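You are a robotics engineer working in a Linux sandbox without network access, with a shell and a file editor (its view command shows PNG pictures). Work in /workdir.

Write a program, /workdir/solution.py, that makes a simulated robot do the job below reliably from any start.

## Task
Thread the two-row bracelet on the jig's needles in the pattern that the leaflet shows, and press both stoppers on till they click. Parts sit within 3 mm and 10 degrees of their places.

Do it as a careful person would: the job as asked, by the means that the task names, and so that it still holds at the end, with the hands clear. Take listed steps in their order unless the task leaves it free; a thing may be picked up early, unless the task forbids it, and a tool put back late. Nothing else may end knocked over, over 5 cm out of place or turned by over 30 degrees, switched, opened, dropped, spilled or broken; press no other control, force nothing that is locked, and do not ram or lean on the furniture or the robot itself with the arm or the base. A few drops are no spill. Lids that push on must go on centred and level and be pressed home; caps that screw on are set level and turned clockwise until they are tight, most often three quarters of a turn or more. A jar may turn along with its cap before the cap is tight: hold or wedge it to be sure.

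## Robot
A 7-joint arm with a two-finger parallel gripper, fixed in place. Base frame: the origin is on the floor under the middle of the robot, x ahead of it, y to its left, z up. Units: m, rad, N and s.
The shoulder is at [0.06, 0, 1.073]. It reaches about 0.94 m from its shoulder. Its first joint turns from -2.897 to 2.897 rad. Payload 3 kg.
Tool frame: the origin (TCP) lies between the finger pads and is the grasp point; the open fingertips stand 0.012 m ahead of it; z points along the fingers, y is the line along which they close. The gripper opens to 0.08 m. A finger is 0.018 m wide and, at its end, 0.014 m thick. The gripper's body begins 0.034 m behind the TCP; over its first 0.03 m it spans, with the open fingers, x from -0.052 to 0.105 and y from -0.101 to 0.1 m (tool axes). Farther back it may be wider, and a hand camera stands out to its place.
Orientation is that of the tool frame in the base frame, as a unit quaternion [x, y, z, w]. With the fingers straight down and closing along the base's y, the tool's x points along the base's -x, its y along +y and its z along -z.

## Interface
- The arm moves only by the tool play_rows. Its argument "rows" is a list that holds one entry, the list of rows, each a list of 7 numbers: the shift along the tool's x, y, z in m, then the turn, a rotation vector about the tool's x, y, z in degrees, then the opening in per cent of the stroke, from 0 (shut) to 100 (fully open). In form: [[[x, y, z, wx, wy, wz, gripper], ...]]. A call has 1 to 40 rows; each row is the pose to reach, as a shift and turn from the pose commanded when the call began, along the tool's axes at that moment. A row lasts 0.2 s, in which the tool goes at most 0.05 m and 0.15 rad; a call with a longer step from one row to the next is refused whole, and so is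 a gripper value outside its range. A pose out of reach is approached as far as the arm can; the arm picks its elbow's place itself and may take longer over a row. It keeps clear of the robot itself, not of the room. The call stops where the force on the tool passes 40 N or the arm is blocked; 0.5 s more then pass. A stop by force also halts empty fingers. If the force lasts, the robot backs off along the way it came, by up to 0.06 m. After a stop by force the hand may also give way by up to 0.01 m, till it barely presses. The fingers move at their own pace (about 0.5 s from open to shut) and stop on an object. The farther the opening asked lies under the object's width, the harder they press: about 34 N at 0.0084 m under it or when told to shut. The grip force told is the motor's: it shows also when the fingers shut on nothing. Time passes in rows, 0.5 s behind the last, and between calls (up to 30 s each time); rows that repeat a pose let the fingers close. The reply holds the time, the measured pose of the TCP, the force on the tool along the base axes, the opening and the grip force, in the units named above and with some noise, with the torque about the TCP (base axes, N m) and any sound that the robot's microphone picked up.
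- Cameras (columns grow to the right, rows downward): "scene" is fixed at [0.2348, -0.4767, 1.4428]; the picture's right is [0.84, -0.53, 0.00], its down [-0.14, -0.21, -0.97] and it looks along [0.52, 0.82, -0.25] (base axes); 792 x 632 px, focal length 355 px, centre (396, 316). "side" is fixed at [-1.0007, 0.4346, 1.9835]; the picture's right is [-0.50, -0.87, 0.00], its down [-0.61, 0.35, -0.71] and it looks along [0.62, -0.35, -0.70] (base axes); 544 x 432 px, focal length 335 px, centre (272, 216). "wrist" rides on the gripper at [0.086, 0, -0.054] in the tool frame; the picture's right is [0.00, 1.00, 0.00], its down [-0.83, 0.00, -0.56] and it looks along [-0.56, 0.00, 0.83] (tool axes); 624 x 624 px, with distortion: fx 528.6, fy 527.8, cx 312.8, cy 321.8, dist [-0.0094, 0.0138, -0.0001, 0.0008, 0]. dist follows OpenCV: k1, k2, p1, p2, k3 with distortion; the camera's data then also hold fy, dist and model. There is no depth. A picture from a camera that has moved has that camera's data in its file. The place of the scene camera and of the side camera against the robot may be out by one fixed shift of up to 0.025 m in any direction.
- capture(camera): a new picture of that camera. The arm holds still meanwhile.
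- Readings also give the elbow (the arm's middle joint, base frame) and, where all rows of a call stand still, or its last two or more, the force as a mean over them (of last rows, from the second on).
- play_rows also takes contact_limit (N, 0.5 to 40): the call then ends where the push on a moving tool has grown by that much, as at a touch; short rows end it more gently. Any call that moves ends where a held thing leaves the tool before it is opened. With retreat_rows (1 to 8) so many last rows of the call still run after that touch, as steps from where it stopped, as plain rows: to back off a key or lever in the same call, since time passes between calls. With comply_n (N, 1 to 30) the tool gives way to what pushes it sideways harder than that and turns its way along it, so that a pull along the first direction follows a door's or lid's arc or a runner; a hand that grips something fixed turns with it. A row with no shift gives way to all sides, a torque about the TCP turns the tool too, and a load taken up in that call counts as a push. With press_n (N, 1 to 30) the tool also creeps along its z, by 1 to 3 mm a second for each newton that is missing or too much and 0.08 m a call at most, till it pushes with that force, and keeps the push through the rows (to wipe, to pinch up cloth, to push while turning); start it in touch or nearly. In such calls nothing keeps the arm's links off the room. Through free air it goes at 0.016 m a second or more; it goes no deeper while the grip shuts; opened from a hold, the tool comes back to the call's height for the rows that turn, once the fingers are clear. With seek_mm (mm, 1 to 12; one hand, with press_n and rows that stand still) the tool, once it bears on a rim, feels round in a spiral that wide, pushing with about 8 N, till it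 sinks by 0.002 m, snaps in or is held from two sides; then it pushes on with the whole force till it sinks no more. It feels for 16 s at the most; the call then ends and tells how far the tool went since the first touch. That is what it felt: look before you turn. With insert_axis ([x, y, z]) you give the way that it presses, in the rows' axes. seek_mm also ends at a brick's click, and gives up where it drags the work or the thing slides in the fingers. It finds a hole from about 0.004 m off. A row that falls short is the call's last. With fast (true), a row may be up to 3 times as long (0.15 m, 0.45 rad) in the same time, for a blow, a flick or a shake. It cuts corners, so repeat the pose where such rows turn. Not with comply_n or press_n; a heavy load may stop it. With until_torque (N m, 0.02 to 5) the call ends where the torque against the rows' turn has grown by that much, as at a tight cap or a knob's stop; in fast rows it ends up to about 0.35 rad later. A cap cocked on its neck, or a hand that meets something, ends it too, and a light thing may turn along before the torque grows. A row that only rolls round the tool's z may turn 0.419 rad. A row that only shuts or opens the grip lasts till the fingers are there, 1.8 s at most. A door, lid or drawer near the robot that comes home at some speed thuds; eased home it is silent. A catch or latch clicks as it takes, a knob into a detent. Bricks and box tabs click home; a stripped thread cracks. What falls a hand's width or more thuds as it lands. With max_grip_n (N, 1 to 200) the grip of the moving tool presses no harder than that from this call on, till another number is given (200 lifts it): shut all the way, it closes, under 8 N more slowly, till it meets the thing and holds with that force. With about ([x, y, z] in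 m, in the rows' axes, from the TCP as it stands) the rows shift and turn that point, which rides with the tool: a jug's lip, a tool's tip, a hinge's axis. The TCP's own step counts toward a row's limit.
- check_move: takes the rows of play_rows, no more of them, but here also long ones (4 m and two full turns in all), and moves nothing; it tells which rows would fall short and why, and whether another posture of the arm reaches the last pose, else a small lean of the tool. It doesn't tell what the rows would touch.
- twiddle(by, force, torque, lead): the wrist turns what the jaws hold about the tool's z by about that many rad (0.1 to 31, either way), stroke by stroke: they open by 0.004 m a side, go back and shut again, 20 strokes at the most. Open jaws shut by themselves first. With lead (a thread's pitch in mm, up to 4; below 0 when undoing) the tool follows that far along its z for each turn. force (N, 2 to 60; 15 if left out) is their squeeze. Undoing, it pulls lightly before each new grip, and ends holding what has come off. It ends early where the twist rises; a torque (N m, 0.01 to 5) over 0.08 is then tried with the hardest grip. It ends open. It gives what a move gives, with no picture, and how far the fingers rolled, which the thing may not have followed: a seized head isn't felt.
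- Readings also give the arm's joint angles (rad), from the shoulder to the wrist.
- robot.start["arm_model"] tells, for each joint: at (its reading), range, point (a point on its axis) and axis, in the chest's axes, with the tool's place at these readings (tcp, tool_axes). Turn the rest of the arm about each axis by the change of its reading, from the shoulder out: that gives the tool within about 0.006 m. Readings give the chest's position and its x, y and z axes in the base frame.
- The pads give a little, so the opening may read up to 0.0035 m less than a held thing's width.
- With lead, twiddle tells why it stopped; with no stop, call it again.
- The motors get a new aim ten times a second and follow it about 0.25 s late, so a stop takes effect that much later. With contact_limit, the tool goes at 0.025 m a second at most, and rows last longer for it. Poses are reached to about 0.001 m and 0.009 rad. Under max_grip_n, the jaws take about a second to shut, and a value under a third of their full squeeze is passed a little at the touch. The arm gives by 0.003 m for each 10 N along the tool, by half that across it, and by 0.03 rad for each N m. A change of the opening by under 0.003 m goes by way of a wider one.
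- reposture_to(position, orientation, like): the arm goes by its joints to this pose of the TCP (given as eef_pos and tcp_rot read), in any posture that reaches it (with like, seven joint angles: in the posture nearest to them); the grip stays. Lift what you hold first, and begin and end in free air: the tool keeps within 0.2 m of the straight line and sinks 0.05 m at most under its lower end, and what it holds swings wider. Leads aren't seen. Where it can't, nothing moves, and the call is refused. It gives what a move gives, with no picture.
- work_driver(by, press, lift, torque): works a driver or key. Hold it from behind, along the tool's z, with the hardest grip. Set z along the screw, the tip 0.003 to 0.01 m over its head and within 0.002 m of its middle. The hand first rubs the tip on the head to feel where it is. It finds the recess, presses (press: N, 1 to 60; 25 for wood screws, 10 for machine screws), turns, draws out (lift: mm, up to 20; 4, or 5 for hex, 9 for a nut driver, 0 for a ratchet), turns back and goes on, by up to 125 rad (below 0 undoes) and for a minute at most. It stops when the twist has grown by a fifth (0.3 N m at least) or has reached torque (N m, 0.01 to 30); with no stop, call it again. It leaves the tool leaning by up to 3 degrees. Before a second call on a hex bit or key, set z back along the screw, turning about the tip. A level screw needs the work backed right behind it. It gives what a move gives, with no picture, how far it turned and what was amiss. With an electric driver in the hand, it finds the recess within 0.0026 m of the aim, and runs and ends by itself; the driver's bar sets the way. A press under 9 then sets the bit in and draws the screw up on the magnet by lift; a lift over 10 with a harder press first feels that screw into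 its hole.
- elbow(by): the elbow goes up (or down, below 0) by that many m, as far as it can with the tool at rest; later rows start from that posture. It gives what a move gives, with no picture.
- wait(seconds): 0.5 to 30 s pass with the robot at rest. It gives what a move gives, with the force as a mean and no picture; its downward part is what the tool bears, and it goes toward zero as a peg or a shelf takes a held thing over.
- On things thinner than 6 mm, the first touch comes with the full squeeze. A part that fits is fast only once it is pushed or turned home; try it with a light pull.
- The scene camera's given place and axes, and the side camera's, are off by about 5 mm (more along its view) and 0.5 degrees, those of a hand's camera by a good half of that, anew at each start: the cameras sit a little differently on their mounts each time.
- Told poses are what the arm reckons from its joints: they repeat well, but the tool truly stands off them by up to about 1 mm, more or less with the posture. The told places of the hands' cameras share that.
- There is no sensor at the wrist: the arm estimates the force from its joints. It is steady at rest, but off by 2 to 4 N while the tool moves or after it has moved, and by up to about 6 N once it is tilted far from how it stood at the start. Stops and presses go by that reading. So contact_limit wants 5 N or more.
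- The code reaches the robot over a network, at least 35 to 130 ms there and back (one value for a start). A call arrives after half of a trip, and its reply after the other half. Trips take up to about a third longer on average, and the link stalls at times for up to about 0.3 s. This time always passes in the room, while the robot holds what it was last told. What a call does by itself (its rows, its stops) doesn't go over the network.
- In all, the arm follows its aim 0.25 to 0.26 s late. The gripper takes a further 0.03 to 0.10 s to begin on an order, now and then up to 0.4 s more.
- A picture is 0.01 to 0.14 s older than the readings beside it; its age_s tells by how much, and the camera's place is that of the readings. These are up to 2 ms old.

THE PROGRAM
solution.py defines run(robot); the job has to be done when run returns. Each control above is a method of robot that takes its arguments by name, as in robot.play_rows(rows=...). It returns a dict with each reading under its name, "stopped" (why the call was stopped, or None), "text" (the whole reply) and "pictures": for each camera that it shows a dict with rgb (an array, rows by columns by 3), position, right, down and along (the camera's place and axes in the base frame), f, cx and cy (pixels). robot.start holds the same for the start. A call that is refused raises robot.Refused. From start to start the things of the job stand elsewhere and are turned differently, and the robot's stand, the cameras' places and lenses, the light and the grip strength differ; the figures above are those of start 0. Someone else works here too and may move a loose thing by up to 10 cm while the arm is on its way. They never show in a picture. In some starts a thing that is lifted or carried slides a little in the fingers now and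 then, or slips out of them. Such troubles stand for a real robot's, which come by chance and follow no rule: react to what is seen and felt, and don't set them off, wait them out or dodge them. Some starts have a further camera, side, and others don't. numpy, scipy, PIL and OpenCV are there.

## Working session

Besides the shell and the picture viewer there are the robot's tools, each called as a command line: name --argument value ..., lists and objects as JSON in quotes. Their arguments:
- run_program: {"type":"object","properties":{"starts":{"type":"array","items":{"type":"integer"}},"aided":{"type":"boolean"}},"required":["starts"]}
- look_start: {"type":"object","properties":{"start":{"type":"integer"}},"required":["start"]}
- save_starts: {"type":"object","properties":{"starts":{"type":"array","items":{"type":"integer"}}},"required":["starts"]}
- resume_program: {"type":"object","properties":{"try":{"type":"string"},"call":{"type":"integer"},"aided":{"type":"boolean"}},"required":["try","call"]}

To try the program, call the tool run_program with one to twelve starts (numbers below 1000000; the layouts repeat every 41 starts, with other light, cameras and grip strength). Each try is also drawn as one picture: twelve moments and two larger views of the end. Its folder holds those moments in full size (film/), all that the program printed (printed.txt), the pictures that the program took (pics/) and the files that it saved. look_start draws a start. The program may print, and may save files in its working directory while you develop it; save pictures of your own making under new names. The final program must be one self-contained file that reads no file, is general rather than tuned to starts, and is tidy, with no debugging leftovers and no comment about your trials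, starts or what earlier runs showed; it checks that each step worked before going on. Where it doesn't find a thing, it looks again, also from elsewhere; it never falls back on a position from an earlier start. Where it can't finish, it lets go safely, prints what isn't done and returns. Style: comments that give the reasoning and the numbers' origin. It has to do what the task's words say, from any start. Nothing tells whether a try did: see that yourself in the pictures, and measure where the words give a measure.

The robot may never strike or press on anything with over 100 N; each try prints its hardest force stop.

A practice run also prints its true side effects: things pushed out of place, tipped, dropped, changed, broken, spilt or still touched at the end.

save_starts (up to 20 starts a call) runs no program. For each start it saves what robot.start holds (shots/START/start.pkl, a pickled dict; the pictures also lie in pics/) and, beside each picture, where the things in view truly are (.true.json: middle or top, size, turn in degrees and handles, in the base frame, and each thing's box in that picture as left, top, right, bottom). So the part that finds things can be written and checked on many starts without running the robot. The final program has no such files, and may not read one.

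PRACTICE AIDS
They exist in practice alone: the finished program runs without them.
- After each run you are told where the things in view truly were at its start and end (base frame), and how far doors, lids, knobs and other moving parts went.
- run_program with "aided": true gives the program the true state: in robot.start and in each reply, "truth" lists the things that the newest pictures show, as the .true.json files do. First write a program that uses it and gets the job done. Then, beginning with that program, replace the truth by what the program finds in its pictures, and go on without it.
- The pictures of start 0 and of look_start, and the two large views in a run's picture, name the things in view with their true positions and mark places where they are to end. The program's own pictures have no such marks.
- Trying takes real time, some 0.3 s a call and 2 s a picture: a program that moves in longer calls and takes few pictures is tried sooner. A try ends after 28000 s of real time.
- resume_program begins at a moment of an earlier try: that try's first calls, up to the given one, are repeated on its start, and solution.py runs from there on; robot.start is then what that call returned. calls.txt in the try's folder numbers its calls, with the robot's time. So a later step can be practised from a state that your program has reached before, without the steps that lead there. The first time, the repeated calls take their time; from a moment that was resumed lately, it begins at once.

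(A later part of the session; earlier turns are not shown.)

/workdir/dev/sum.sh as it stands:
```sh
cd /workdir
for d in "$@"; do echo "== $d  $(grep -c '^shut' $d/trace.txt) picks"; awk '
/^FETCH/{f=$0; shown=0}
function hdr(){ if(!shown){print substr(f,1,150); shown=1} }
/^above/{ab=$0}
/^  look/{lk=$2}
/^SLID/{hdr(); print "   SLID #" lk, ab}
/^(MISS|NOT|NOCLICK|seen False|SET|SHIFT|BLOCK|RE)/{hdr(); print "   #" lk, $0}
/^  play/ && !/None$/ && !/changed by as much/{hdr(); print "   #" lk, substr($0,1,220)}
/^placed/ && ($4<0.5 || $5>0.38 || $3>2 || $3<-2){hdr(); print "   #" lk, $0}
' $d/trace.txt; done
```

```bash
cd /workdir && sh dev/sum.sh runs/012_*
```

```text
== runs/012_start11  20 picks
FETCH cream [ 96.36 231.57   7.43] yaw=-70 pitch=0 skew=0 w=17 aside=0.0 lift=0 slack=6.0 gap=5.3 body=36 reach=78 cost=0.3
   SLID #98 above [ 0.84 -0.11  0.  ] 0.0 0.63 0.72 | [ 3.37 -0.06 -2.18] -1.1 0.74 0.91 |
FETCH stopper [ -34.11 -208.1    11.  ] yaw=0 pitch=0 skew=0 w=14 aside=0.0 lift=0 slack=6.0 gap=31.2 body=42 reach=107 cost=0.0
   #128 MISS 0.0 1.6
   #129 MISS 0.0 1.4
   #130 MISS 1.3000000000000003 1.5
   #131 MISS -1.3000000000000003 1.7
FETCH stopper [  84.89 -444.06    7.  ] yaw=-135 pitch=-16 skew=0 w=14 aside=0.0 lift=0 slack=6.0 gap=22.0 body=24 reach=89 cost=2.1
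   SLID #138 above [-2.21  0.29 -0.  ] -0.0 0.49 0.00 | [ 6.24 -0.41 -5.57] 5.9 0.66 0.00 |
   #138 MISS 0.0 -1.5
   #139 MISS 0.0 -1.4
   #140 MISS 1.3000000000000003 -0.6
   #141 MISS -1.3000000000000003 -1.3
   #142 MISS 2.6000000000000005 -1.7
   #143 MISS -2.6000000000000005 -1.2
   #144 MISS 4.0 -3.6
   SLID #145 above [-2.03  0.09  0.  ] 0.0 0.53 0.00 | [ 0.66 -0.06 -1.6 ] -1.7 0.70 0.00 |
   #145 MISS -4.0 -1.8
== runs/012_start13  19 picks
FETCH spacer [-147.1   -18.62    4.  ] yaw=61 pitch=0 skew=0 w=12 aside=0.0 lift=0 slack=6.0 gap=55.0 body=29 reach=69 cost=0.3
   #55   play 1 [265.1 340.6 754.4] [ 0.2 -0.6 -0.5] [-0.2, -1.4, 0.6] 0.0115 220.3  stopped in row 1: the force on the tool passed its limit at 40 N (the readings are from after the stop); the commanded pose is now the measure
FETCH teal [112.67 418.28   7.43] yaw=-45 pitch=-16 skew=0 w=17 aside=0.0 lift=0 slack=6.0 gap=35.7 body=22 reach=6 cost=4.0
   SLID #119 above [ 1.19 -0.05  0.  ] -0.0 0.83 0.33 | [ 2.52 -0.04 -1.14] 2.9 0.87 0.00 |
FETCH stopper [  68.3 -327.    11. ] yaw=-80 pitch=0 skew=0 w=14 aside=-1.5 lift=0 slack=6.0 gap=4.6 body=42 reach=145 cost=0.5
   #131 MISS 0.0 2.6
   #132 MISS 0.0 2.4
   #133 MISS 1.3000000000000003 2.4
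   #134 MISS -1.3000000000000003 2.5
   #135 MISS 2.6000000000000005 2.6
   #136 MISS -2.6000000000000005 2.5
   #137 MISS 4.0 2.6
   #138 MISS -4.0 2.5
== runs/012_start15  17 picks
FETCH end [-139.98 -109.09    5.  ] yaw=12 pitch=0 skew=0 w=14 aside=0.0 lift=0 slack=6.0 gap=29.6 body=32 reach=64 cost=0.1
   SLID #20 above [1.76 0.03 0.  ] 0.0 0.50 0.32 | [-1.23 -0.07  3.17] 2.0 0.79 0.90 |
FETCH cream [-99.69  31.84   7.43] yaw=35 pitch=0 skew=0 w=17 aside=0.0 lift=0 slack=6.0 gap=16.6 body=26 reach=58 cost=0.2
   #42 seen False [-99.4   31.4    7.43] 0.57 0.94
FETCH teal [157.64 258.33   7.43] yaw=90 pitch=0 skew=0 w=17 aside=0.0 lift=0 slack=6.0 gap=957.7 body=24 reach=42 cost=0.5
   #68 seen False [156.84 258.57   7.43] 0.83 0.91
FETCH teal [-12.5   81.74   7.43] yaw=-165 pitch=-8 skew=0 w=17 aside=0.0 lift=0 slack=6.0 gap=5.4 body=15 reach=24 cost=2.7
   #80 placed teal -2.2 0.92 0.32
FETCH orange [-154.93  -30.76    7.43] yaw=0 pitch=0 skew=0 w=17 aside=0.0 lift=0 slack=6.0 gap=957.7 body=36 reach=18 cost=0.3
   #84   play 6 [504.  -81.1 929.7] [ 14.8 102.5  88.4] [-1.9, -2.0, -0.1] 0.0165 331.2  stopped in row 4: the force on the tool passed its limit at 40 N (the readings are from after the stop); the commanded pose is now the mea
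   #86 placed orange -0.5 0.21 1.12
   #87 placed orange -0.2 0.28 1.51
   #88 placed orange 1.5 0.03 1.17
   #88 NOT PLACED
FETCH orange [-169.09   55.79    7.43] yaw=80 pitch=-8 skew=0 w=17 aside=0.0 lift=0 slack=6.0 gap=955.4 body=35 reach=17 cost=1.4
   #111 placed orange -0.1 0.78 0.4
FETCH teal [157.34 258.53   7.43] yaw=90 pitch=0 skew=0 w=17 aside=0.0 lift=0 slack=6.0 gap=957.7 body=24 reach=42 cost=0.5
   #131 seen False [156.87 258.24   7.43] 0.8 0.91
FETCH teal [157.58 257.62   7.43] yaw=90 pitch=0 skew=0 w=17 aside=0.0 lift=0 slack=6.0 gap=957.7 body=23 reach=42 cost=0.5
   #138 seen False [156.78 258.21   7.43] 0.8 0.91
FETCH teal [157.46 257.74   7.43] yaw=90 pitch=0 skew=0 w=17 aside=0.0 lift=0 slack=6.0 gap=957.7 body=23 reach=42 cost=0.5
   #145 seen False [157.19 258.01   7.43] 0.8 0.91
== runs/012_start2  20 picks
FETCH end [  31.75 -197.84    9.  ] yaw=50 pitch=0 skew=0 w=14 aside=0.0 lift=0 slack=6.0 gap=11.3 body=40 reach=56 cost=0.3
   SLID #21 above [-1.08  0.2  -0.  ] 0.0 0.52 0.10 | [-0.99  0.08  2.87] -0.7 0.87 0.90 |
   #21 MISS 0.0 0.8
FETCH stopper [ -72.75 -317.37   11.  ] yaw=0 pitch=0 skew=0 w=14 aside=0.0 lift=0 slack=6.0 gap=7.2 body=42 reach=91 cost=0.0
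   #130 MISS 0.0 1.4
   #131 MISS 0.0 1.4
FETCH stopper [ 116.97 -220.24    7.  ] yaw=-40 pitch=0 skew=0 w=14 aside=0.0 lift=0 slack=6.0 gap=16.6 body=28 reach=137 cost=0.2
   #138 MISS 0.0 1.2
== runs/012_start7  17 picks
FETCH end [ 162.53 -255.43    5.  ] yaw=-48 pitch=0 skew=0 w=14 aside=0.0 lift=0 slack=6.0 gap=955.2 body=28 reach=39 cost=0.2
   #20 seen False [ 161.6  -255.15    5.  ] 0.84 0.93
FETCH orange [102.39 435.08   7.43] yaw=-45 pitch=-16 skew=0 w=17 aside=0.0 lift=0 slack=6.0 gap=39.7 body=18 reach=93 cost=2.3
   SLID #96 above [2.31 0.33 0.  ] 0.0 0.60 0.69 | [-0.55  0.41  2.63] 2.9 0.83 0.00 |
FETCH cream [-51.65  48.67   7.43] yaw=-90 pitch=-24 skew=0 w=17 aside=0.0 lift=0 slack=6.0 gap=3.0 body=13 reach=111 cost=5.3
   SLID #114 above [ 0.98  0.08 -0.  ] 0.0 0.67 0.00 | [-0.03 -0.02  0.4 ] 3.4 0.82 0.00 |
== runs/012_start9  19 picks
FETCH end [-88.03 -35.81   5.  ] yaw=-103 pitch=0 skew=0 w=14 aside=0.0 lift=0 slack=6.0 gap=30.7 body=18 reach=82 cost=1.2
   #124 MISS 0.0 0.2
```

```bash
cd /workdir && wc -l src/*.py dev/*.py && cat src/a_base.py src/b_arm.py
```

```text
  196 src/a_base.py
   77 src/b_arm.py
  152 src/c_see.py
  143 src/d_room.py
   32 src/e_leaf.py
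   59 src/f_find.py
   86 src/g_plan.py
  244 src/h_job.py
    9 dev/a.py
   11 dev/devhead.py
   35 dev/exp1.py
   28 dev/exp2.py
   17 dev/geo.py
   26 dev/lib0.py
   32 dev/load.py
   30 dev/mos.py
   21 dev/plans.py
   19 dev/sheet.py
   11 dev/show.py
   11 dev/t.py
   20 dev/t2.py
 1259 total
from functools import cached_property

import cv2
import numpy as np
from scipy import ndimage
from scipy.optimize import least_squares
from scipy.spatial.transform import Rotation

MM = 1e-3
UP = np.array([0.0, 0.0, 1.0])

TABLE_GUESS = 0.74
PLATE = np.array([80, 120, 14]) * MM
BLOCK = np.array([22, 48, 6]) * MM
MARKS = np.array([[-30, 50, 15.4], [-30, -50, 15.4], [30, 50, 15.4], [30, -50, 15.4], [-18, 34, 14.3]]) * MM
STROKE = 80 * MM


def turn(axis, degrees):
    return Rotation.from_euler(axis, degrees, degrees=True).as_matrix()


def pose(position=(0, 0, 0), rotation=np.eye(3)):
    out = np.eye(4)
    out[:3, :3], out[:3, 3] = rotation, position
    return out


def inverse(frame):
    return pose(-frame[:3, :3].T @ frame[:3, 3], frame[:3, :3].T)


def apply(frame, points):
    return np.asarray(points) @ frame[:3, :3].T + frame[:3, 3]


def small_pose(six):
    return pose(six[:3], Rotation.from_rotvec(six[3:]).as_matrix())


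def hand(yaw, pitch=0.0):
    return turn("z", yaw) @ turn("y", 180 + pitch)


def heading(vector):
    return np.degrees(np.arctan2(vector[1], vector[0]))


def wrap(degrees, period=360):
    return (degrees + period / 2) % period - period / 2


class View:
    def __init__(self, picture, fix=np.eye(4)):
        self.rgb = np.asarray(picture["rgb"], np.float32)
        axes = np.array([picture["right"], picture["down"], picture["along"]], float).T
        self.told = pose(picture["position"], Rotation.from_matrix(axes).as_matrix())
        self.frame = self.told @ fix
        self.lens = np.array([[picture["f"], 0, picture["cx"]],
                              [0, picture.get("fy", picture["f"]), picture["cy"]], [0, 0, 1.0]])
        self.dist = np.array(picture.get("dist", np.zeros(5)), float)
        self.open = np.pad(np.ones(np.subtract(self.rgb.shape[:2], 4), np.float32), 2)

    @cached_property
    def edges(self):
        return edge_field(self.rgb, 1.1, 0.03)

    def cover(self, points, margin):
        local = apply(inverse(self.frame), points)
        if (local[:, 2] > 0.01).any():
            hull = cv2.convexHull(self.pixels(local).astype(np.int32))
            cv2.fillConvexPoly(self.open, hull, 0)
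            cv2.polylines(self.open, [hull], True, 0, 2 * margin + 1)

    def free(self, pixels):
        return self.sample(pixels.reshape(-1, *pixels.shape[-2:]), self.open).reshape(pixels.shape[:-1])

    def pixels(self, local):
        depth = np.maximum(local[..., 2], 1e-3)
        x, y = np.clip(local[..., 0] / depth, -1.5, 1.5), np.clip(local[..., 1] / depth, -1.5, 1.5)
        k1, k2, p1, p2, k3 = self.dist
        r2 = x * x + y * y
        gain = 1 + r2 * (k1 + r2 * (k2 + r2 * k3))
        u = x * gain + 2 * p1 * x * y + p2 * (r2 + 2 * x * x)
        v = y * gain + p1 * (r2 + 2 * y * y) + 2 * p2 * x * y
        return np.stack([u * self.lens[0, 0] + self.lens[0, 2], v * self.lens[1, 1] + self.lens[1, 2]], -1)

    def project(self, points):
        return self.pixels(apply(inverse(self.frame), points))

    def rays(self, pixels):
        flat = cv2.undistortPoints(np.asarray(pixels, float).reshape(-1, 1, 2), self.lens, self.dist)
        return np.c_[flat.reshape(-1, 2), np.ones(len(flat))] @ self.frame[:3, :3].T

    def on_level(self, pixels, height):
        rays, eye = self.rays(pixels), self.frame[:3, 3]
        return eye + rays * ((height - eye[2]) / rays[:, 2:])

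    def sample(self, pixels, image=None):
        image = self.rgb if image is None else image
        grid = np.asarray(pixels, np.float32)
        return cv2.remap(image, grid[..., 0], grid[..., 1], cv2.INTER_LINEAR, borderMode=cv2.BORDER_REPLICATE)

    def inside(self, pixels, border=0):
        rows, columns = self.rgb.shape[:2]
        return ((pixels >= border) & (pixels <= np.array([columns, rows]) - 1 - border)).all(-1)

    def flatten(self, frame, xs, ys):
        grid = np.stack([*np.meshgrid(xs, ys, indexing="ij"), np.zeros((len(xs), len(ys)))], -1)
        pixels = self.project(apply(frame, grid))
        return self.sample(pixels), self.inside(pixels)


def jig_template(yaw, step):
    ticks = np.arange(-78 * MM, 78.1 * MM, step / 2)
    grid = np.stack([*np.meshgrid(ticks, ticks, indexing="ij")], -1) @ turn("z", yaw)[:2, :2]
    image = np.full(grid.shape[:2] + (3,), (185, 175, 150), np.float32)
    image[(abs(grid) < PLATE[:2] / 2).all(-1)] = (85, 55, 42)
    image[(abs(grid) < BLOCK[:2] / 2).all(-1)] = (95, 98, 105)
    for mark, radius in zip(MARKS, (4, 4, 4, 4, 6)):
        image[np.linalg.norm(grid - mark[:2], axis=-1) < radius * MM] = (190, 188, 180)
    return cv2.GaussianBlur(image, (0, 0), 1.5)[::2, ::2]


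def tones(rgb):
    log = np.log(rgb + 8)
    return np.dstack([log.mean(-1), 3 * (log[..., 0] - log[..., 1])]).astype(np.float32)


def mark_pixels(view, jig):
    found = np.full((len(MARKS), 2), np.nan)
    ticks = np.arange(-11 * MM, 11.1 * MM, 0.25 * MM)
    for index, mark in enumerate(MARKS):
        radius = (6 if index == 4 else 4) * MM
        patch, seen = view.flatten(jig @ pose(mark), ticks, ticks)
        blue = patch[..., 2]
        ground = np.percentile(blue, 30)
        disc = (np.hypot(*np.meshgrid(ticks, ticks)) < radius + 2 * MM) * 1.0
        disc_in = (np.hypot(*np.meshgrid(ticks, ticks)) < radius) * 1.0
        kernel = disc_in / disc_in.sum() - (disc - disc_in) / (disc - disc_in).sum()
        score = cv2.filter2D(np.minimum(blue / ground, 2.2), -1, kernel.astype(np.float32), borderType=cv2.BORDER_REPLICATE)
        score[np.hypot(*np.meshgrid(ticks, ticks)) > 6 * MM] = 0
        row, column = np.unravel_index(score.argmax(), score.shape)
        if score.max() < 0.5:
            continue
        near = np.hypot(*np.meshgrid(ticks - ticks[column], ticks - ticks[row])) < radius + 1.5 * MM
        if not seen[near].all():
            continue
        level = (ground + np.percentile(blue[near], 80)) / 2
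        points = cv2.findNonZero(((blue > level) & near).astype(np.uint8))
        moments = cv2.moments(cv2.convexHull(points))
        if not 0.6 < moments["m00"] * (0.25 * MM) ** 2 / (np.pi * radius ** 2) < 1.5:
            continue
        centre = ticks[0] + np.array([moments["m01"], moments["m10"]]) / moments["m00"] * 0.25 * MM
        found[index] = view.project(apply(jig, mark + [*centre, 0]))
    return found


def spot_jig(view, table):
    step = 2 * MM
    middle = view.on_level([[312, 260]], table)[0]
    ticks = np.arange(-0.4, 0.4, step)
    flat, seen = view.flatten(pose([*middle[:2], table + PLATE[2]]), ticks, ticks)
    image = tones(cv2.GaussianBlur(flat, (0, 0), 0.7))
    whole = cv2.erode(seen.astype(np.uint8), np.ones((61, 61), np.uint8))[39:-39, 39:-39]
    yaws = np.arange(0, 360, 5)
    scores = np.array([cv2.matchTemplate(image, tones(jig_template(yaw, step)), cv2.TM_CCOEFF_NORMED) * whole
                       for yaw in yaws])
    top = scores.max(0)
    peaks = np.argwhere((top == ndimage.maximum_filter(top, 25)) & (top > 0.55))
    for row, column in sorted(peaks, key=lambda peak: -top[tuple(peak)])[:4]:
        for yaw in yaws[scores[:, row, column].argmax()] + np.array([0, 180]):
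            jig = pose([middle[0] + ticks[row + 39], middle[1] + ticks[column + 39], table], turn("z", yaw))
            marks = mark_pixels(view, jig)
            if np.isfinite(marks[4, 0]) and np.isfinite(marks[:, 0]).sum() >= 4:
                jig, _, miss = fit_jig([(view, marks)], jig, False)
                if miss < 1.5:
                    return jig
    return None


def fit_jig(sightings, jig, with_camera):
    def unpack(x):
        return jig @ pose(x[:3], turn("z", np.degrees(x[3]))), small_pose(x[4:]) if with_camera else None

    def misses(x):
        frame, fix = unpack(x)
        out = []
        for view, marks in sightings:
            camera = view.told @ fix if with_camera else view.frame
            out.append((view.pixels(apply(inverse(camera) @ frame, MARKS)) - marks)[~np.isnan(marks)])
        prior = [x[4:7] / (4 * MM), x[7:] / 0.008] if with_camera else []
        return np.concatenate(out + [0.4 * np.asarray(p) for p in prior])

    fit = least_squares(misses, np.zeros(10 if with_camera else 4), x_scale=MM, loss="soft_l1", f_scale=0.7)
    return *unpack(fit.x), float(np.sqrt(np.mean(fit.fun ** 2)))


class Arm:
    def __init__(self, robot):
        self.robot, self.reply = robot, robot.start
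        self.fix, self.mounts, self.mount = np.eye(4), [], None
        self.aim, self.jaw = self.measured(), STROKE

    def measured(self):
        return pose(self.reply["eef_pos"], Rotation.from_quat(self.reply["tcp_rot"]).as_matrix())

    def look(self, tag="", margin=10):
        got = self.robot.capture(camera="wrist")
        view = View(got["pictures"]["wrist"], self.fix)
        if len(self.mounts) < 20:
            self.mounts.append(inverse(self.measured()) @ view.told)
            mounts = np.array(self.mounts)
            self.mount = pose(mounts[:, :3, 3].mean(0), Rotation.from_matrix(mounts[:, :3, :3]).mean().as_matrix())
        self.aim = view.tool = view.told @ inverse(self.mount)
        for solid in box_corners(fingers(self.reply["opening"])):
            view.cover(apply(view.tool, solid), margin)
        trace("  look", len(LOG), tag)  # DEV
        LOG.append((tag, {**self.reply, **got, "fix": self.fix, "aim": self.aim}))  # DEV
        return view

    def play(self, poses, **options):
        rows = []
        for target in poses:
            step = inverse(self.aim) @ target
            spin = Rotation.from_matrix(step[:3, :3]).as_rotvec(degrees=True)
            rows.append([*map(float, step[:3, 3]), *map(float, spin), float(100 * self.jaw / STROKE)])
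        self.reply = self.robot.play_rows(rows=[rows], **options)
        off = inverse(poses[-1]) @ self.measured()  # DEV
        trace("  play", len(rows), (poses[-1][:3, 3] * 1e3).round(1), (off[:3, 3] * 1e3).round(1), self.reply["ft_force"], self.reply["opening"], self.reply["clock"], self.reply.get("heard", ""), self.reply["stopped"])  # DEV
        self.aim = self.measured() if self.reply["stopped"] else poses[-1]
        return not self.reply["stopped"]

    def grip(self, jaw):
        self.jaw = min(jaw, STROKE)
        self.play([self.aim])
        return self.reply["opening"]

    def lag(self):
        return np.linalg.norm(self.measured()[:3, 3] - self.aim[:3, 3])

    def move(self, *targets, stride=0.04, **options):
        path, here = [], self.aim
        for target in targets:
            path += between(here, target, stride)
            here = target
        while path:
            turns = Rotation.from_matrix([self.aim[:3, :3].T @ p[:3, :3] for p in path[:40]]).magnitude()
            count = int(np.argmax(turns > 2.9)) if (turns > 2.9).any() else len(turns)
            if not self.play(path[:count], **options):
                return False
            path = path[count:]
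            if self.lag() > 2 * MM and (not self.play([self.aim] * 3) or self.lag() > 3 * MM):
                self.aim = self.measured()
                return False
        return True


def split_yaw(frame):
    quat = Rotation.from_matrix(frame[:3, :3] @ hand(0).T).as_quat()
    yaw = 2 * np.degrees(np.arctan2(quat[2], quat[3]))
    middle = heading(frame[:3, 3]) + 45
    yaw = middle + wrap(yaw - middle)
    return yaw, Rotation.from_matrix(hand(yaw).T @ frame[:3, :3]).as_rotvec()


def between(start, end, stride):
    (yaw0, lean0), (yaw1, lean1) = split_yaw(start), split_yaw(end)
    angle = np.hypot(np.radians(yaw1 - yaw0), np.linalg.norm(lean1 - lean0))
    count = int(max(1, np.ceil(np.linalg.norm(end[:3, 3] - start[:3, 3]) / stride), np.ceil(angle / 0.125)))
    return [pose(start[:3, 3] + t * (end[:3, 3] - start[:3, 3]),
                 hand(yaw0 + t * (yaw1 - yaw0)) @ Rotation.from_rotvec(lean0 + t * (lean1 - lean0)).as_matrix())
            for t in np.arange(1, count + 1) / count]
```

```bash
cd /workdir && cat src/c_see.py src/d_room.py
```

```text
def lathe(profile):
    angles = np.arange(32) * np.pi / 16
    return np.array([[r * np.cos(a), r * np.sin(a), z] for r, z in profile for a in angles]) * MM


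def corners(size):
    return np.array([[x, y, z] for x in (-0.5, 0.5) for y in (-0.5, 0.5) for z in (-0.5, 0.5)]) * size


BEAD_SIZE = np.array([17, 17, 14.85]) * MM
SIZE = {"spacer": np.array([39, 12, 8]) * MM, "end": np.array([39, 14, 10]) * MM,
        "stopper": np.array([14, 14, 14]) * MM}
BEAD_HULL = lathe([(4.85 + 3.6 * np.cos(a), side * (4.4 + 3.3 * np.sin(a)))
                   for a in np.linspace(0, np.pi / 2, 6) for side in (-1, 1)])
BEAD_RIM = (2.2 * MM, 6.85 * MM)
BEVEL = np.array([0.25, 0.15, 0.5]) * MM
HULL = {"spacer": corners(SIZE["spacer"] - BEVEL), "end": corners(SIZE["end"] - BEVEL),
        "stopper": lathe([(6.2, -7), (7, -6), (7, 5), (5.6, 7)])}
BARS = ("spacer", "end")
COLOURS = {"end": (-0.05, -0.11, 0.0), "spacer": (0.22, 0.85, -0.35), "stopper": (-0.06, -0.15, -1.35),
           "cream": (0.02, 0.08, 0.15), "orange": (0.75, 0.71, -0.58), "teal": (-1.09, -0.11, -0.65),
           "blue": (-0.43, -1.01, -0.76), "pink": (0.61, -0.39, -0.1), "plate": (0.21, 0.05, -1.0)}
BEADS = {"cream", "orange", "teal", "blue", "pink"}
PITCH = 20 * MM


class Part:
    def __init__(self, kind, frame):
        self.kind, self.frame = kind, frame
        self.size, self.hull = SIZE.get(kind, BEAD_SIZE), HULL.get(kind, BEAD_HULL)
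        self.holes = [-PITCH / 2, PITCH / 2] if kind in BARS else [] if kind == "stopper" else [0.0]
        self.rim = (2.35 * MM, self.size[2] / 2 - 0.2 * MM) if kind in BARS else BEAD_RIM
        self.support, self.bore, self.blur, self.failures = 0.0, 0.0, np.inf, 0

    @property
    def at(self):
        return self.frame[:3, 3]

    @property
    def upright(self):
        return abs(self.frame[2, 2]) > 0.9

    def outline(self, view):
        eye = apply(inverse(self.frame), view.frame[:3, 3])
        pixels = view.project(apply(self.frame, self.hull)).astype(np.float32)
        order = cv2.convexHull(pixels, returnPoints=False).ravel()
        ring = np.append(order, order[0])
        run = np.r_[0, np.cumsum(np.linalg.norm(np.diff(pixels[ring], axis=0), axis=1) + 1e-6)]
        places = (np.arange(64) + 0.5) / 64 * run[-1]
        points = np.stack([np.interp(places, run, c) for c in self.hull[ring].T], -1)
        ahead = np.stack([np.interp((places + run[-1] / 400) % run[-1], run, c) for c in self.hull[ring].T], -1)
        angles = np.arange(16) * np.pi / 8
        for x in self.holes if abs(eye[2]) > 0.3 * np.linalg.norm(eye) else []:
            rims = [np.c_[x + self.rim[0] * np.cos(a), self.rim[0] * np.sin(a), np.full(16, np.sign(eye[2]) * self.rim[1])]
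                    for a in (angles, angles + 0.05)]
            points, ahead = np.r_[points, rims[0]], np.r_[ahead, rims[1]]
        return points, ahead


def tint(rgb, white):
    log = np.log((rgb + 4) / (white + 4))
    return np.stack([log[..., 0] - log[..., 1], log[..., 1] - log[..., 2], log.mean(-1)], -1)


def colour_gap(colour, sample):
    return np.linalg.norm((colour - sample) * [1, 1, 0.3])


def nearest_colour(colour, palette):
    return min(palette, key=lambda kind: colour_gap(colour, palette[kind]))


def edge_field(rgb, blur, floor):
    smooth, level = cv2.GaussianBlur(rgb, (0, 0), blur), 8 * (cv2.GaussianBlur(rgb, (0, 0), 6) + 12)
    du, dv = cv2.Sobel(smooth, -1, 1, 0) / level, cv2.Sobel(smooth, -1, 0, 1) / level
    uu, vv, uv = (du * du).sum(-1), (dv * dv).sum(-1), (du * dv).sum(-1)
    power = uu + vv + floor ** 2
    return np.dstack([(uu - vv) / power, 2 * uv / power, (power / floor ** 2) ** 0.25])


def agreement(view, outline, frames):
    camera = inverse(view.frame) @ frames
    here, ahead = (view.pixels(points @ camera[:, :3, :3].transpose(0, 2, 1) + camera[:, None, :3, 3])
                   for points in outline)
    du, dv = np.moveaxis(ahead - here, -1, 0)
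    field = view.sample(here, view.edges)
    along = (field[..., 0] * (dv * dv - du * du) - field[..., 1] * 2 * du * dv) / (du * du + dv * dv + 1e-12)
    return along * view.free(here), field[..., 2]


def settle(view, part, spread, axes=np.eye(3), tries=400):
    dice = np.random.default_rng(0)
    spread = np.asarray(spread, float)
    start, used = part.frame, spread > 0
    mean, root = np.zeros(used.sum()), np.eye(used.sum())
    for count in (tries, tries // 2, 100, 100, 100, 100):
        draws = mean + dice.standard_normal((count, len(mean))) @ root.T
        six = np.zeros((count, 6))
        six[:, used] = draws * spread[used]
        frames = np.tile(start, (count, 1, 1))
        frames[:, :3, 3] += six[:, :3] @ axes.T
        frames[:, :3, :3] = Rotation.from_rotvec(six[:, 3:] @ axes.T).as_matrix() @ start[:3, :3]
        along, strength = agreement(view, part.outline(view), frames)
        best = np.argsort(-(along * strength).mean(1))[:12]
        weights = np.linspace(1, 0.1, 12) ** 2
        mean = np.average(draws[best], 0, weights)
        root = np.linalg.cholesky(np.atleast_2d(np.cov(draws[best].T, aweights=weights)) * 1.3 + 1e-6 * np.eye(len(mean)))
        part.frame = frames[best[0]]
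    seen = view.free(view.project(apply(part.frame, part.outline(view)[0])))
    along = agreement(view, part.outline(view), part.frame[None])[0][0]
    part.support = along[:64].sum() / max(seen[:64].sum(), 24)
    part.bore = along[64:].mean() if len(along) > 64 else 0.0
    return part


def shade(view, part):
    points, _ = part.outline(view)
    rim = view.project(apply(part.frame, points[:64]))
    middle = rim.mean(0)
    inner = np.stack([middle + (rim - middle) * k for k in (0.5, 0.62, 0.74)])
    colours = view.sample(inner)[view.free(inner) > 0]
    return np.median(colours, 0) if len(colours) else np.ones(3)


def candidates(view, table_frame):
    middle = apply(inverse(table_frame), view.on_level([[312, 280]], table_frame[2, 3])[0])
    xs, ys = np.arange(-0.215, 0.26, MM), middle[1] + np.arange(-0.26, 0.26, MM)
    flat, _ = view.flatten(table_frame @ pose([0, 0, 9 * MM]), xs, ys)
    field = cv2.GaussianBlur(edge_field(flat, 1.0, 0.04)[..., :2], (0, 0), 1.0)

    def response(points, normals):
        total = 0
        for channel, weights in enumerate((np.cos(2 * normals), np.sin(2 * normals))):
            kernel = np.zeros((49, 49), np.float32)
            np.add.at(kernel, tuple(np.round(points[:, ::-1] + 24).astype(int).T), weights / len(points))
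            total = total + cv2.filter2D(field[..., channel], -1, kernel)
        return total

    angles = np.arange(60) * np.pi / 30
    rounds = [response(r * np.c_[np.cos(angles), np.sin(angles)], angles) for r in (7.5, 9.5)]
    sides = np.array([[u, v] for u in range(-18, 19) for v in (-7, 7)] + [[u, v] for u in (-20, 20) for v in np.arange(-5, 5.1, 0.5)])
    facing = np.r_[np.full(74, np.pi / 2), np.zeros(42)]
    slants = np.arange(0, 180, 10)
    bars = [response(sides @ turn("z", a)[:2, :2].T, facing + np.radians(a)) for a in slants]
    found = []
    for maps, is_bar in ((np.array(rounds), False), (np.array(bars), True)):
        top = maps.max(0)
        for row, column in zip(*np.nonzero((top == ndimage.maximum_filter(top, 13)) & (top > 0.45))):
            found.append((is_bar, xs[row], ys[column], 90 - slants[maps[:, row, column].argmax()] if is_bar else 0, top[row, column]))
    return found


def boxes(*spans):
    spans = np.array(spans, float).reshape(-1, 3, 2) * MM
    return spans.mean(2), (spans[..., 1] - spans[..., 0]) / 2


BODY = boxes([-24, 24, -102, 102, -64, -34], [-33, 33, -104, 104, -105, -64], [-53, -30, -30, 30, -100, -45],
             [62, 96, -20, 20, -80, -43], [30, 106, -20, 20, -100, -58], [-46, 46, -95, 95, -160, -100],
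             [-50, 50, -50, 50, -270, -160])
SHOULDER = np.array([0.06, 0.0, 1.073])
WRIST_BACK, WRIST_ASIDE = 0.207, 0.088
WALL, FRONT = 0.615, -0.198
LEAFLET = pose([0.183, 0, 0], turn("y", -60))
TRAY, TRAY_FLOOR = np.array([180, 260]) * MM, 4 * MM
NEEDLE_TIP, STACK_FOOT, STACK_TOP = 171 * MM, 20 * MM, 161 * MM
TRAVEL = 0.215


def fingers(jaw, travel=0.0):
    half = jaw / 2 / MM
    return boxes(*[[-x, x, *sorted((side * (half - travel / MM), side * (half + thick))), back, front]
                   for side in (-1, 1) for x, thick, back, front in ((9, 14, -10, 12), (11, 27, -36, -10))])


def box_gap(solid, points):
    over = abs(points[..., None, :] - solid[0]) - solid[1]
    return (np.linalg.norm(np.maximum(over, 0), axis=-1) + np.minimum(over.max(-1), 0)).min(-1)


def box_corners(solid):
    return np.array([middle + corners(2 * half) for middle, half in zip(*solid)])


def into(frames, points):
    return (points - frames[:, None, :3, 3]) @ frames[:, :3, :3]


def out_of(frames, points):
    return points @ frames[:, :3, :3].transpose(0, 2, 1) + frames[:, None, :3, 3]


def rectangle(size, height, spacing):
    a, b = size[:2] / 2
    ends = np.array([[a, b], [-a, b], [-a, -b], [a, -b], [a, b]])
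    points = np.concatenate([np.linspace(p, q, int(np.linalg.norm(q - p) / spacing) + 2) for p, q in zip(ends, ends[1:])])
    return np.c_[points, np.full(len(points), height)]


def wrist(frames):
    along = frames[:, :3, 2]
    joint = frames[:, :3, 3] - WRIST_BACK * along
    line = joint - SHOULDER
    span = np.linalg.norm(line, axis=1, keepdims=True)
    elbow = SHOULDER + 0.42 * line + np.sqrt(np.maximum(0.327 ** 2 - (0.42 * span) ** 2, 0)) * UP
    aside = joint - elbow
    aside -= (aside * along).sum(1, keepdims=True) * along
    flat = line * [1, 1, 0]
    aside += 0.3 * flat * ((aside * flat).sum(1, keepdims=True) < 0.03 * span)
    aside -= (aside * along).sum(1, keepdims=True) * along
    aside /= np.linalg.norm(aside, axis=1, keepdims=True)
    return joint - WRIST_ASIDE * aside, aside


def reach_margin(frames):
    centre, aside = wrist(frames)
    span = np.linalg.norm(centre - SHOULDER, axis=1)
    roll = np.degrees(np.arctan2((aside * frames[:, :3, 1]).sum(1), -(aside * frames[:, :3, 0]).sum(1)))
    return np.minimum.reduce([0.716 - span, span - 0.2, (160 - abs(wrap(roll + 45))) * MM])


class Room:
    def __init__(self, jig, white=None):
        self.jig, self.white, self.trays, self.parts = jig, white, [], []
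        self.stack = STACK_FOOT

    def local(self, points):
        return apply(inverse(self.jig), points)

    def floor(self, point):
        if (abs(self.local(point)[:2]) < PLATE[:2] / 2).all():
            return self.jig[2, 3] + PLATE[2]
        inside = any((abs(apply(inverse(tray), point)[:2]) < TRAY / 2).all() for tray in self.trays)
        return self.jig[2, 3] + TRAY_FLOOR * inside

    def wall_gap(self, points):
        local = self.local(points)
        sheet = np.maximum(apply(inverse(LEAFLET), local)[..., 2], abs(local[..., 1]) - 0.215)
        return np.minimum((WALL - local[..., 0] - abs(local[..., 1])) / np.sqrt(2), sheet)

    def hand_wall_gap(self, frames):
        points = np.concatenate([box_corners(BODY).reshape(-1, 3), rectangle(np.array([66, 208]) * MM, -0.05, 0.03)])
        return self.wall_gap(out_of(frames, points)).min(1)

    def obstacles(self, without=None):
        heights = np.arange(STACK_FOOT, NEEDLE_TIP + 4 * MM, 4 * MM)
        needles = np.array([[0, y, z] for y in (-PITCH / 2, PITCH / 2) for z in heights])
        groups = [(apply(self.jig, needles), np.where(needles[:, 2] < self.stack, 12 * MM, 2 * MM)),
                  (apply(self.jig, rectangle(PLATE - 4 * MM, PLATE[2] - 2 * MM, 4 * MM)), 2 * MM),
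                  (apply(self.jig, rectangle(PLATE - 4 * MM, PLATE[2] / 2, 4 * MM)), 2 * MM)]
        groups += [(apply(tray, rectangle(TRAY, 5.5 * MM, 4 * MM)), 3.5 * MM) for tray in self.trays]
        for part in self.parts:
            if part is not without and part.kind in BARS:
                groups += [(apply(part.frame, rectangle(part.size, z, 4 * MM)), 0.0) for z in part.size[2] * np.array([-0.3, 0.5])]
            elif part is not without:
                groups.append((part.at[None], 9 * MM if part.kind != "stopper" else 8.5 * MM))
        return np.concatenate([g[0] for g in groups]), np.concatenate([np.broadcast_to(g[1], len(g[0])) for g in groups])

    def body_gap(self, frames, without=None):
        points, radii = self.obstacles(without)
        lowest = out_of(frames, box_corners(BODY).reshape(-1, 3))[..., 2].min(1) - self.jig[2, 3]
        near = (np.linalg.norm(points[:, :2] - frames[:, :2, 3].mean(0), axis=1) < 0.3) & (points[:, 2] + radii > self.jig[2, 3] + lowest.min() - 0.02)
        gap = np.minimum(self.hand_wall_gap(frames), lowest)
        if near.any():
            gap = np.minimum(gap, (box_gap(BODY, into(frames, points[near])) - radii[near]).min(1))
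        centre, aside = wrist(frames)
        axis = np.cross(frames[:, :3, 2], aside)
        for y in (-PITCH / 2, PITCH / 2):
            offset = apply(self.jig, [0, y, NEEDLE_TIP + 4 * MM]) - centre
            slide = np.clip((offset * axis).sum(1, keepdims=True), -0.1, 0.1)
            gap = np.minimum(gap, np.linalg.norm(offset - slide * axis, axis=1) - 0.055)
        return gap


def find_trays(views, jig, white):
    xs, ys = np.arange(-0.19, 0.18, MM), np.arange(-0.56, 0.56, MM)
    votes, looks = np.zeros((2, len(xs), len(ys)))
    for view in views:
        grid = apply(jig, np.stack([*np.meshgrid(xs, ys, indexing="ij"), np.full(votes.shape, 6 * MM)], -1))
        pixels = view.project(grid)
        rays = grid - view.frame[:3, 3]
        weight = view.free(pixels) * (rays[..., 2] / np.linalg.norm(rays, axis=-1)) ** 40
        votes += weight * (tint(view.sample(pixels), white)[..., :2].sum(-1) < -0.08)
        looks += weight
    felt = (votes > looks / 2) & (WALL - 0.03 - xs[:, None] - abs(ys) > 0)
    labels, count = ndimage.label(ndimage.binary_opening(felt, np.ones((9, 9))))
    trays = []
    for index in range(1, count + 1):
        patch = (labels == index).astype(np.uint8)
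        if 0.6 < patch.sum() * MM ** 2 / TRAY.prod() < 1.2:
            (column, row), (width, height), angle = cv2.minAreaRect(cv2.findNonZero(patch))
            trays.append(jig @ pose([xs[0] + row * MM, ys[0] + column * MM, 0], turn("z", -wrap(angle, 90))))
    return trays
```

```bash
cd /workdir && cat src/e_leaf.py src/f_find.py src/g_plan.py
```

```text
PANEL = np.array([66.9, 86.8]) * MM
GRID_TOP = 0.278
PRINTED = {"end": (0, 0, -0.7), "spacer": (0.23, 0.63, -1.0), "stopper": (0, 0, -1.7), "paper": (0, 0, 0),
           "teal": (-0.87, 0, -1.25), "cream": (0.07, 0.2, -0.5), "orange": (0.8, 0.53, -1.15)}


def read_leaflet(view, jig):
    step, top, left = 0.5 * MM, GRID_TOP + 0.04, 0.25
    flat, _ = view.flatten(jig @ LEAFLET, np.arange(top, -0.02, -step), np.arange(left, -left, -step))
    grey = np.log(flat.mean(-1) + 4)
    ink = cv2.morphologyEx(grey, cv2.MORPH_BLACKHAT, np.ones((9, 9)))
    down, across = np.median(ink, 1), np.median(ink, 0)
    grids = [left / step + shift + scale * PANEL[0] / step * np.arange(-3, 4)
             for shift in range(-45, 46) for scale in np.arange(0.96, 1.04, 0.004)]
    columns = max(grids, key=lambda lines: np.interp(lines, np.arange(len(across)), across).sum())
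    rows = 40 + down[40:120].argmax() + np.arange(3) * np.diff(columns).mean() * PANEL[1] / PANEL[0]

    def colour(row, column):
        return np.median(cv2.getRectSubPix(flat, (11, 11), (column, row)), (0, 1))

    steps = []
    for panel in range(1, 14):
        row, column = rows[panel // 6], columns[panel % 6:][:2].mean()
        paper = colour(row + 35 * MM / step, column + 26 * MM / step)
        pair = [tint(colour(row + down * MM / step, column + aside * MM / step), paper) for down, aside in ((40, -7.2), (41.5, 6.8))]
        steps.append(tuple(nearest_colour(c, PRINTED) for c in pair))
    paired = all((a == b or {a, b} <= BEADS) and a != "paper" for a, b in steps)
    height = sum(SIZE.get(a, BEAD_SIZE)[2] for a, _ in steps[:-1])
    fits = steps[-1] == ("stopper", "stopper") and abs(STACK_FOOT + height - STACK_TOP) < 4 * MM
    return steps if paired and fits else None


def genuine(view, part, white, leeway):
    gap = colour_gap(tint(shade(view, part), white), COLOURS[part.kind])
    bored = part.bore > 0.55 or not part.holes
    return gap < leeway and part.support > 0.42 and bored


def fit_resting(view, room, kind, frame, leeway):
    part = Part(kind, frame.copy())
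    part.at[:] = view.on_level([view.project(part.at)], room.floor(part.at) + part.size[2] / 2)[0]
    settle(view, part, [1.5 * MM, 1.5 * MM, 0, 0, 0, 0.08 * (kind in BARS)], tries=200)
    ray = part.at - view.frame[:3, 3]
    part.blur = np.linalg.norm(ray)
    return part if genuine(view, part, room.white, leeway) else None


def in_sight(view, part):
    return view.free(view.project(apply(part.frame, part.outline(view)[0]))).mean()


def steepness(view, part):
    ray = view.frame[:3, 3] - part.at
    return ray[2] / np.linalg.norm(ray)


def hides(view, part, point):
    hull = cv2.convexHull(view.project(apply(part.frame, part.hull)).astype(np.float32))
    return cv2.pointPolygonTest(hull, view.project(point), True) > -2


def update_parts(view, room, target=None):
    view.cover(apply(room.jig, corners(np.array([18 * MM, 39 * MM, room.stack - STACK_FOOT])) + UP * (room.stack + STACK_FOOT) / 2), 3)
    kept = []
    for old in room.parts:
        if old is target or (steepness(view, old) > 0.75 and in_sight(view, old) > 0.95):
            new = fit_resting(view, room, old.kind, old.frame, 0.45)
            if new is None:
                trace("lost", old.kind, room.local(old.at) * 1e3)  # DEV
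                continue
            if new.blur < old.blur or old is target or np.linalg.norm(new.at - old.at) > 4 * MM:
                old.frame, old.blur, old.support, old.bore = new.frame, new.blur, new.support, new.bore
        kept.append(old)
    room.parts = []
    for part in sorted(kept, key=lambda part: -part.support):
        if all(np.linalg.norm(part.at - other.at) > 10 * MM for other in room.parts):
            room.parts.append(part)
    for is_bar, x, y, yaw, _ in sorted(candidates(view, room.jig), key=lambda c: (not c[0], -c[4])):
        spot = apply(room.jig, [x, y, 9 * MM])
        probe = Part("end" if is_bar else "cream", pose(spot, room.jig[:3, :3] @ turn("z", yaw)))
        if steepness(view, probe) < 0.7 or in_sight(view, probe) < 0.9 or room.wall_gap(spot) < 5 * MM or x < FRONT:
            continue
        kind = nearest_colour(tint(shade(view, probe), room.white), COLOURS)
        if kind == "plate" or (kind in BARS) != is_bar or any(hides(view, part, spot) for part in room.parts):
            continue
        part = fit_resting(view, room, kind, probe.frame, 0.25)
        if part is not None and all(np.linalg.norm(part.at - other.at) > 10 * MM for other in room.parts):
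            trace("new", kind, room.local(part.at) * 1e3, round(part.support, 2), round(part.bore, 2))  # DEV
            room.parts.append(part)


THREAD_DEPTH = 25 * MM
TIP_HALF, TIP_AHEAD, TIP_CLEAR = 9 * MM, 12 * MM, 1.8 * MM


class Grasp:
    def __init__(self, part, frame, jaw, width, cost):
        self.part, self.frame, self.jaw, self.width, self.cost = part, frame, jaw, width, cost


def raised(frame, height):
    return pose(frame[:3, 3] + height * UP, frame[:3, :3])


def shortfall(value, wanted):
    return np.maximum(0, 1 - value / wanted) ** 2


def closing_ways(part):
    if part.kind not in BARS:
        return [(yaw, part.size[0], 0) for yaw in range(0, 360, 5)]
    along = heading(part.frame[:3, 0])
    across = [(along + half + skew, part.size[1], skew) for half in (0, 180) for skew in (0, -10, 10, -20, 20, -30, 30)]
    return across + [(along + quarter + skew, part.size[0], skew) for quarter in (90, 270) for skew in (0, -6, 6)]


def plan_grasp(room, part, like=None):
    floor = room.floor(part.at)
    points, radii = room.obstacles(part)
    near = np.linalg.norm(points - part.at, axis=1) < 0.075
    points, radii = np.r_[points[near], [part.at + UP]], np.r_[radii[near], 0]
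    usual = heading(room.jig[:3, 0]) + 90
    ways = [(*way, pitch) for way in closing_ways(part) for pitch in (0, -8, 8, -16, 16, -24, 24, 28, 32, 40)]
    if like is not None:
        ways = [way for way in ways if Rotation.from_matrix(like.frame[:3, :3].T @ hand(way[0], way[3])).magnitude() < 0.1]
    if not ways:
        return None
    frames = np.array([pose(part.at - 6 * MM * hand(yaw, pitch)[:, 2], hand(yaw, pitch)) for yaw, _, _, pitch in ways])
    body = room.body_gap(frames, part)
    reach = np.minimum.reduce([reach_margin(np.array([raised(f, h) for f in frames])) for h in (0, 0.1, TRAVEL)])
    costs = np.array([abs(pitch) / 12 + abs(skew) / 12 + 1.5 * (width > 30 * MM) + abs(wrap(yaw - usual)) / 200
                      for yaw, width, skew, pitch in ways])
    costs += 8 * shortfall(body, 25 * MM) + 4 * shortfall(reach, 25 * MM) + 3 * part.failures
    best = None
    for index in np.argsort(costs):
        if best is not None and costs[index] > best.cost:
            break
        if body[index] < 6 * MM or reach[index] < 2 * MM:
            continue
        (yaw, width, skew, pitch), rotation = ways[index], frames[index, :3, :3]
        down = -rotation[2]
        length = part.size[0] if part.kind in BARS and width < 30 * MM else 0
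        sides = TIP_HALF if length else part.size[1] / 2
        span = width / np.cos(np.radians(skew)) + 2 * sides * abs(np.tan(np.radians(skew)))
        aside, lift = (a.ravel() * MM for a in np.meshgrid(np.arange(-6, 6.1, 1.5) * (1.5 if length else 1), (0, 2, 4)))
        drop = part.at[2] - floor - TIP_CLEAR - lift
        ahead = (TIP_HALF * abs(down[0]) + TIP_AHEAD * down[2] - drop - aside * down[0]) / down[2]
        tools = np.array([pose(part.at - rotation @ [x, 0, z], rotation) for x, z in zip(aside, ahead)])
        overlap = TIP_AHEAD - ahead + part.size[2] / 2
        hold = 6 * shortfall(overlap / part.size[2], 0.8) + (aside / (9 * MM if length else 4 * MM)) ** 2 * 0.6 + lift / (2 * MM)
        hold[overlap < max(3.5 * MM, 0.6 * part.size[2] * (part.kind in BEADS))] = np.inf
        local = into(tools, points)
        for slack, price in ((6 * MM, 0), (4 * MM, 0.5), (2.5 * MM, 1.5)):
            jaw = span + 2 * slack
            gap = (box_gap(fingers(jaw, slack), local) - radii).min(1)
            total = np.where(gap > 0.5 * MM, costs[index] + hold + price + 5 * shortfall(gap, 5 * MM), np.inf)
            if total.min() < (np.inf if best is None else best.cost):
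                best = Grasp(part, tools[total.argmin()], jaw, width, total.min())
                best.info = dict(yaw=round(wrap(yaw - usual)), pitch=pitch, skew=skew, w=round(width * 1e3), aside=round(aside[total.argmin()] * 1e3, 1), lift=round(lift[total.argmin()] * 1e3), slack=slack * 1e3, gap=round(gap[total.argmin()] * 1e3, 1), body=round(body[index] * 1e3), reach=round(reach[index] * 1e3), cost=round(total.min(), 1))  # DEV
                best.info = " ".join(f"{k}={v}" for k, v in best.info.items())  # DEV
    return best


def threading_pose(room, held, y):
    axis = held.frame[:3, 2]
    axis = -axis if axis[2] > 0 and held.kind != "stopper" else axis
    along = held.frame[:3, 0] if held.kind in BARS else np.cross([0, 1, 0], axis) / np.hypot(axis[0], axis[2])
    in_hand = np.c_[along, np.cross(axis, along), axis]
    centre = apply(room.jig, [0, y, NEEDLE_TIP + held.size[2] / 2])
    rotations = [room.jig[:3, :3] @ turn("z", quarter) @ in_hand.T for quarter in (90, -90)]
    frames = [pose(centre - rotation @ held.at, rotation) for rotation in rotations]
    deep = np.array([raised(frame, -min(THREAD_DEPTH, NEEDLE_TIP - room.stack)) for frame in frames])
    turning = abs(wrap(np.array([split_yaw(frame)[0] for frame in frames]) - heading(room.jig[:3, 0]) - 60))
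    costs = turning / 100 + 8 * shortfall(room.body_gap(deep), 10 * MM) + 4 * shortfall(reach_margin(deep), 25 * MM)
    return frames[costs.argmin()]
```

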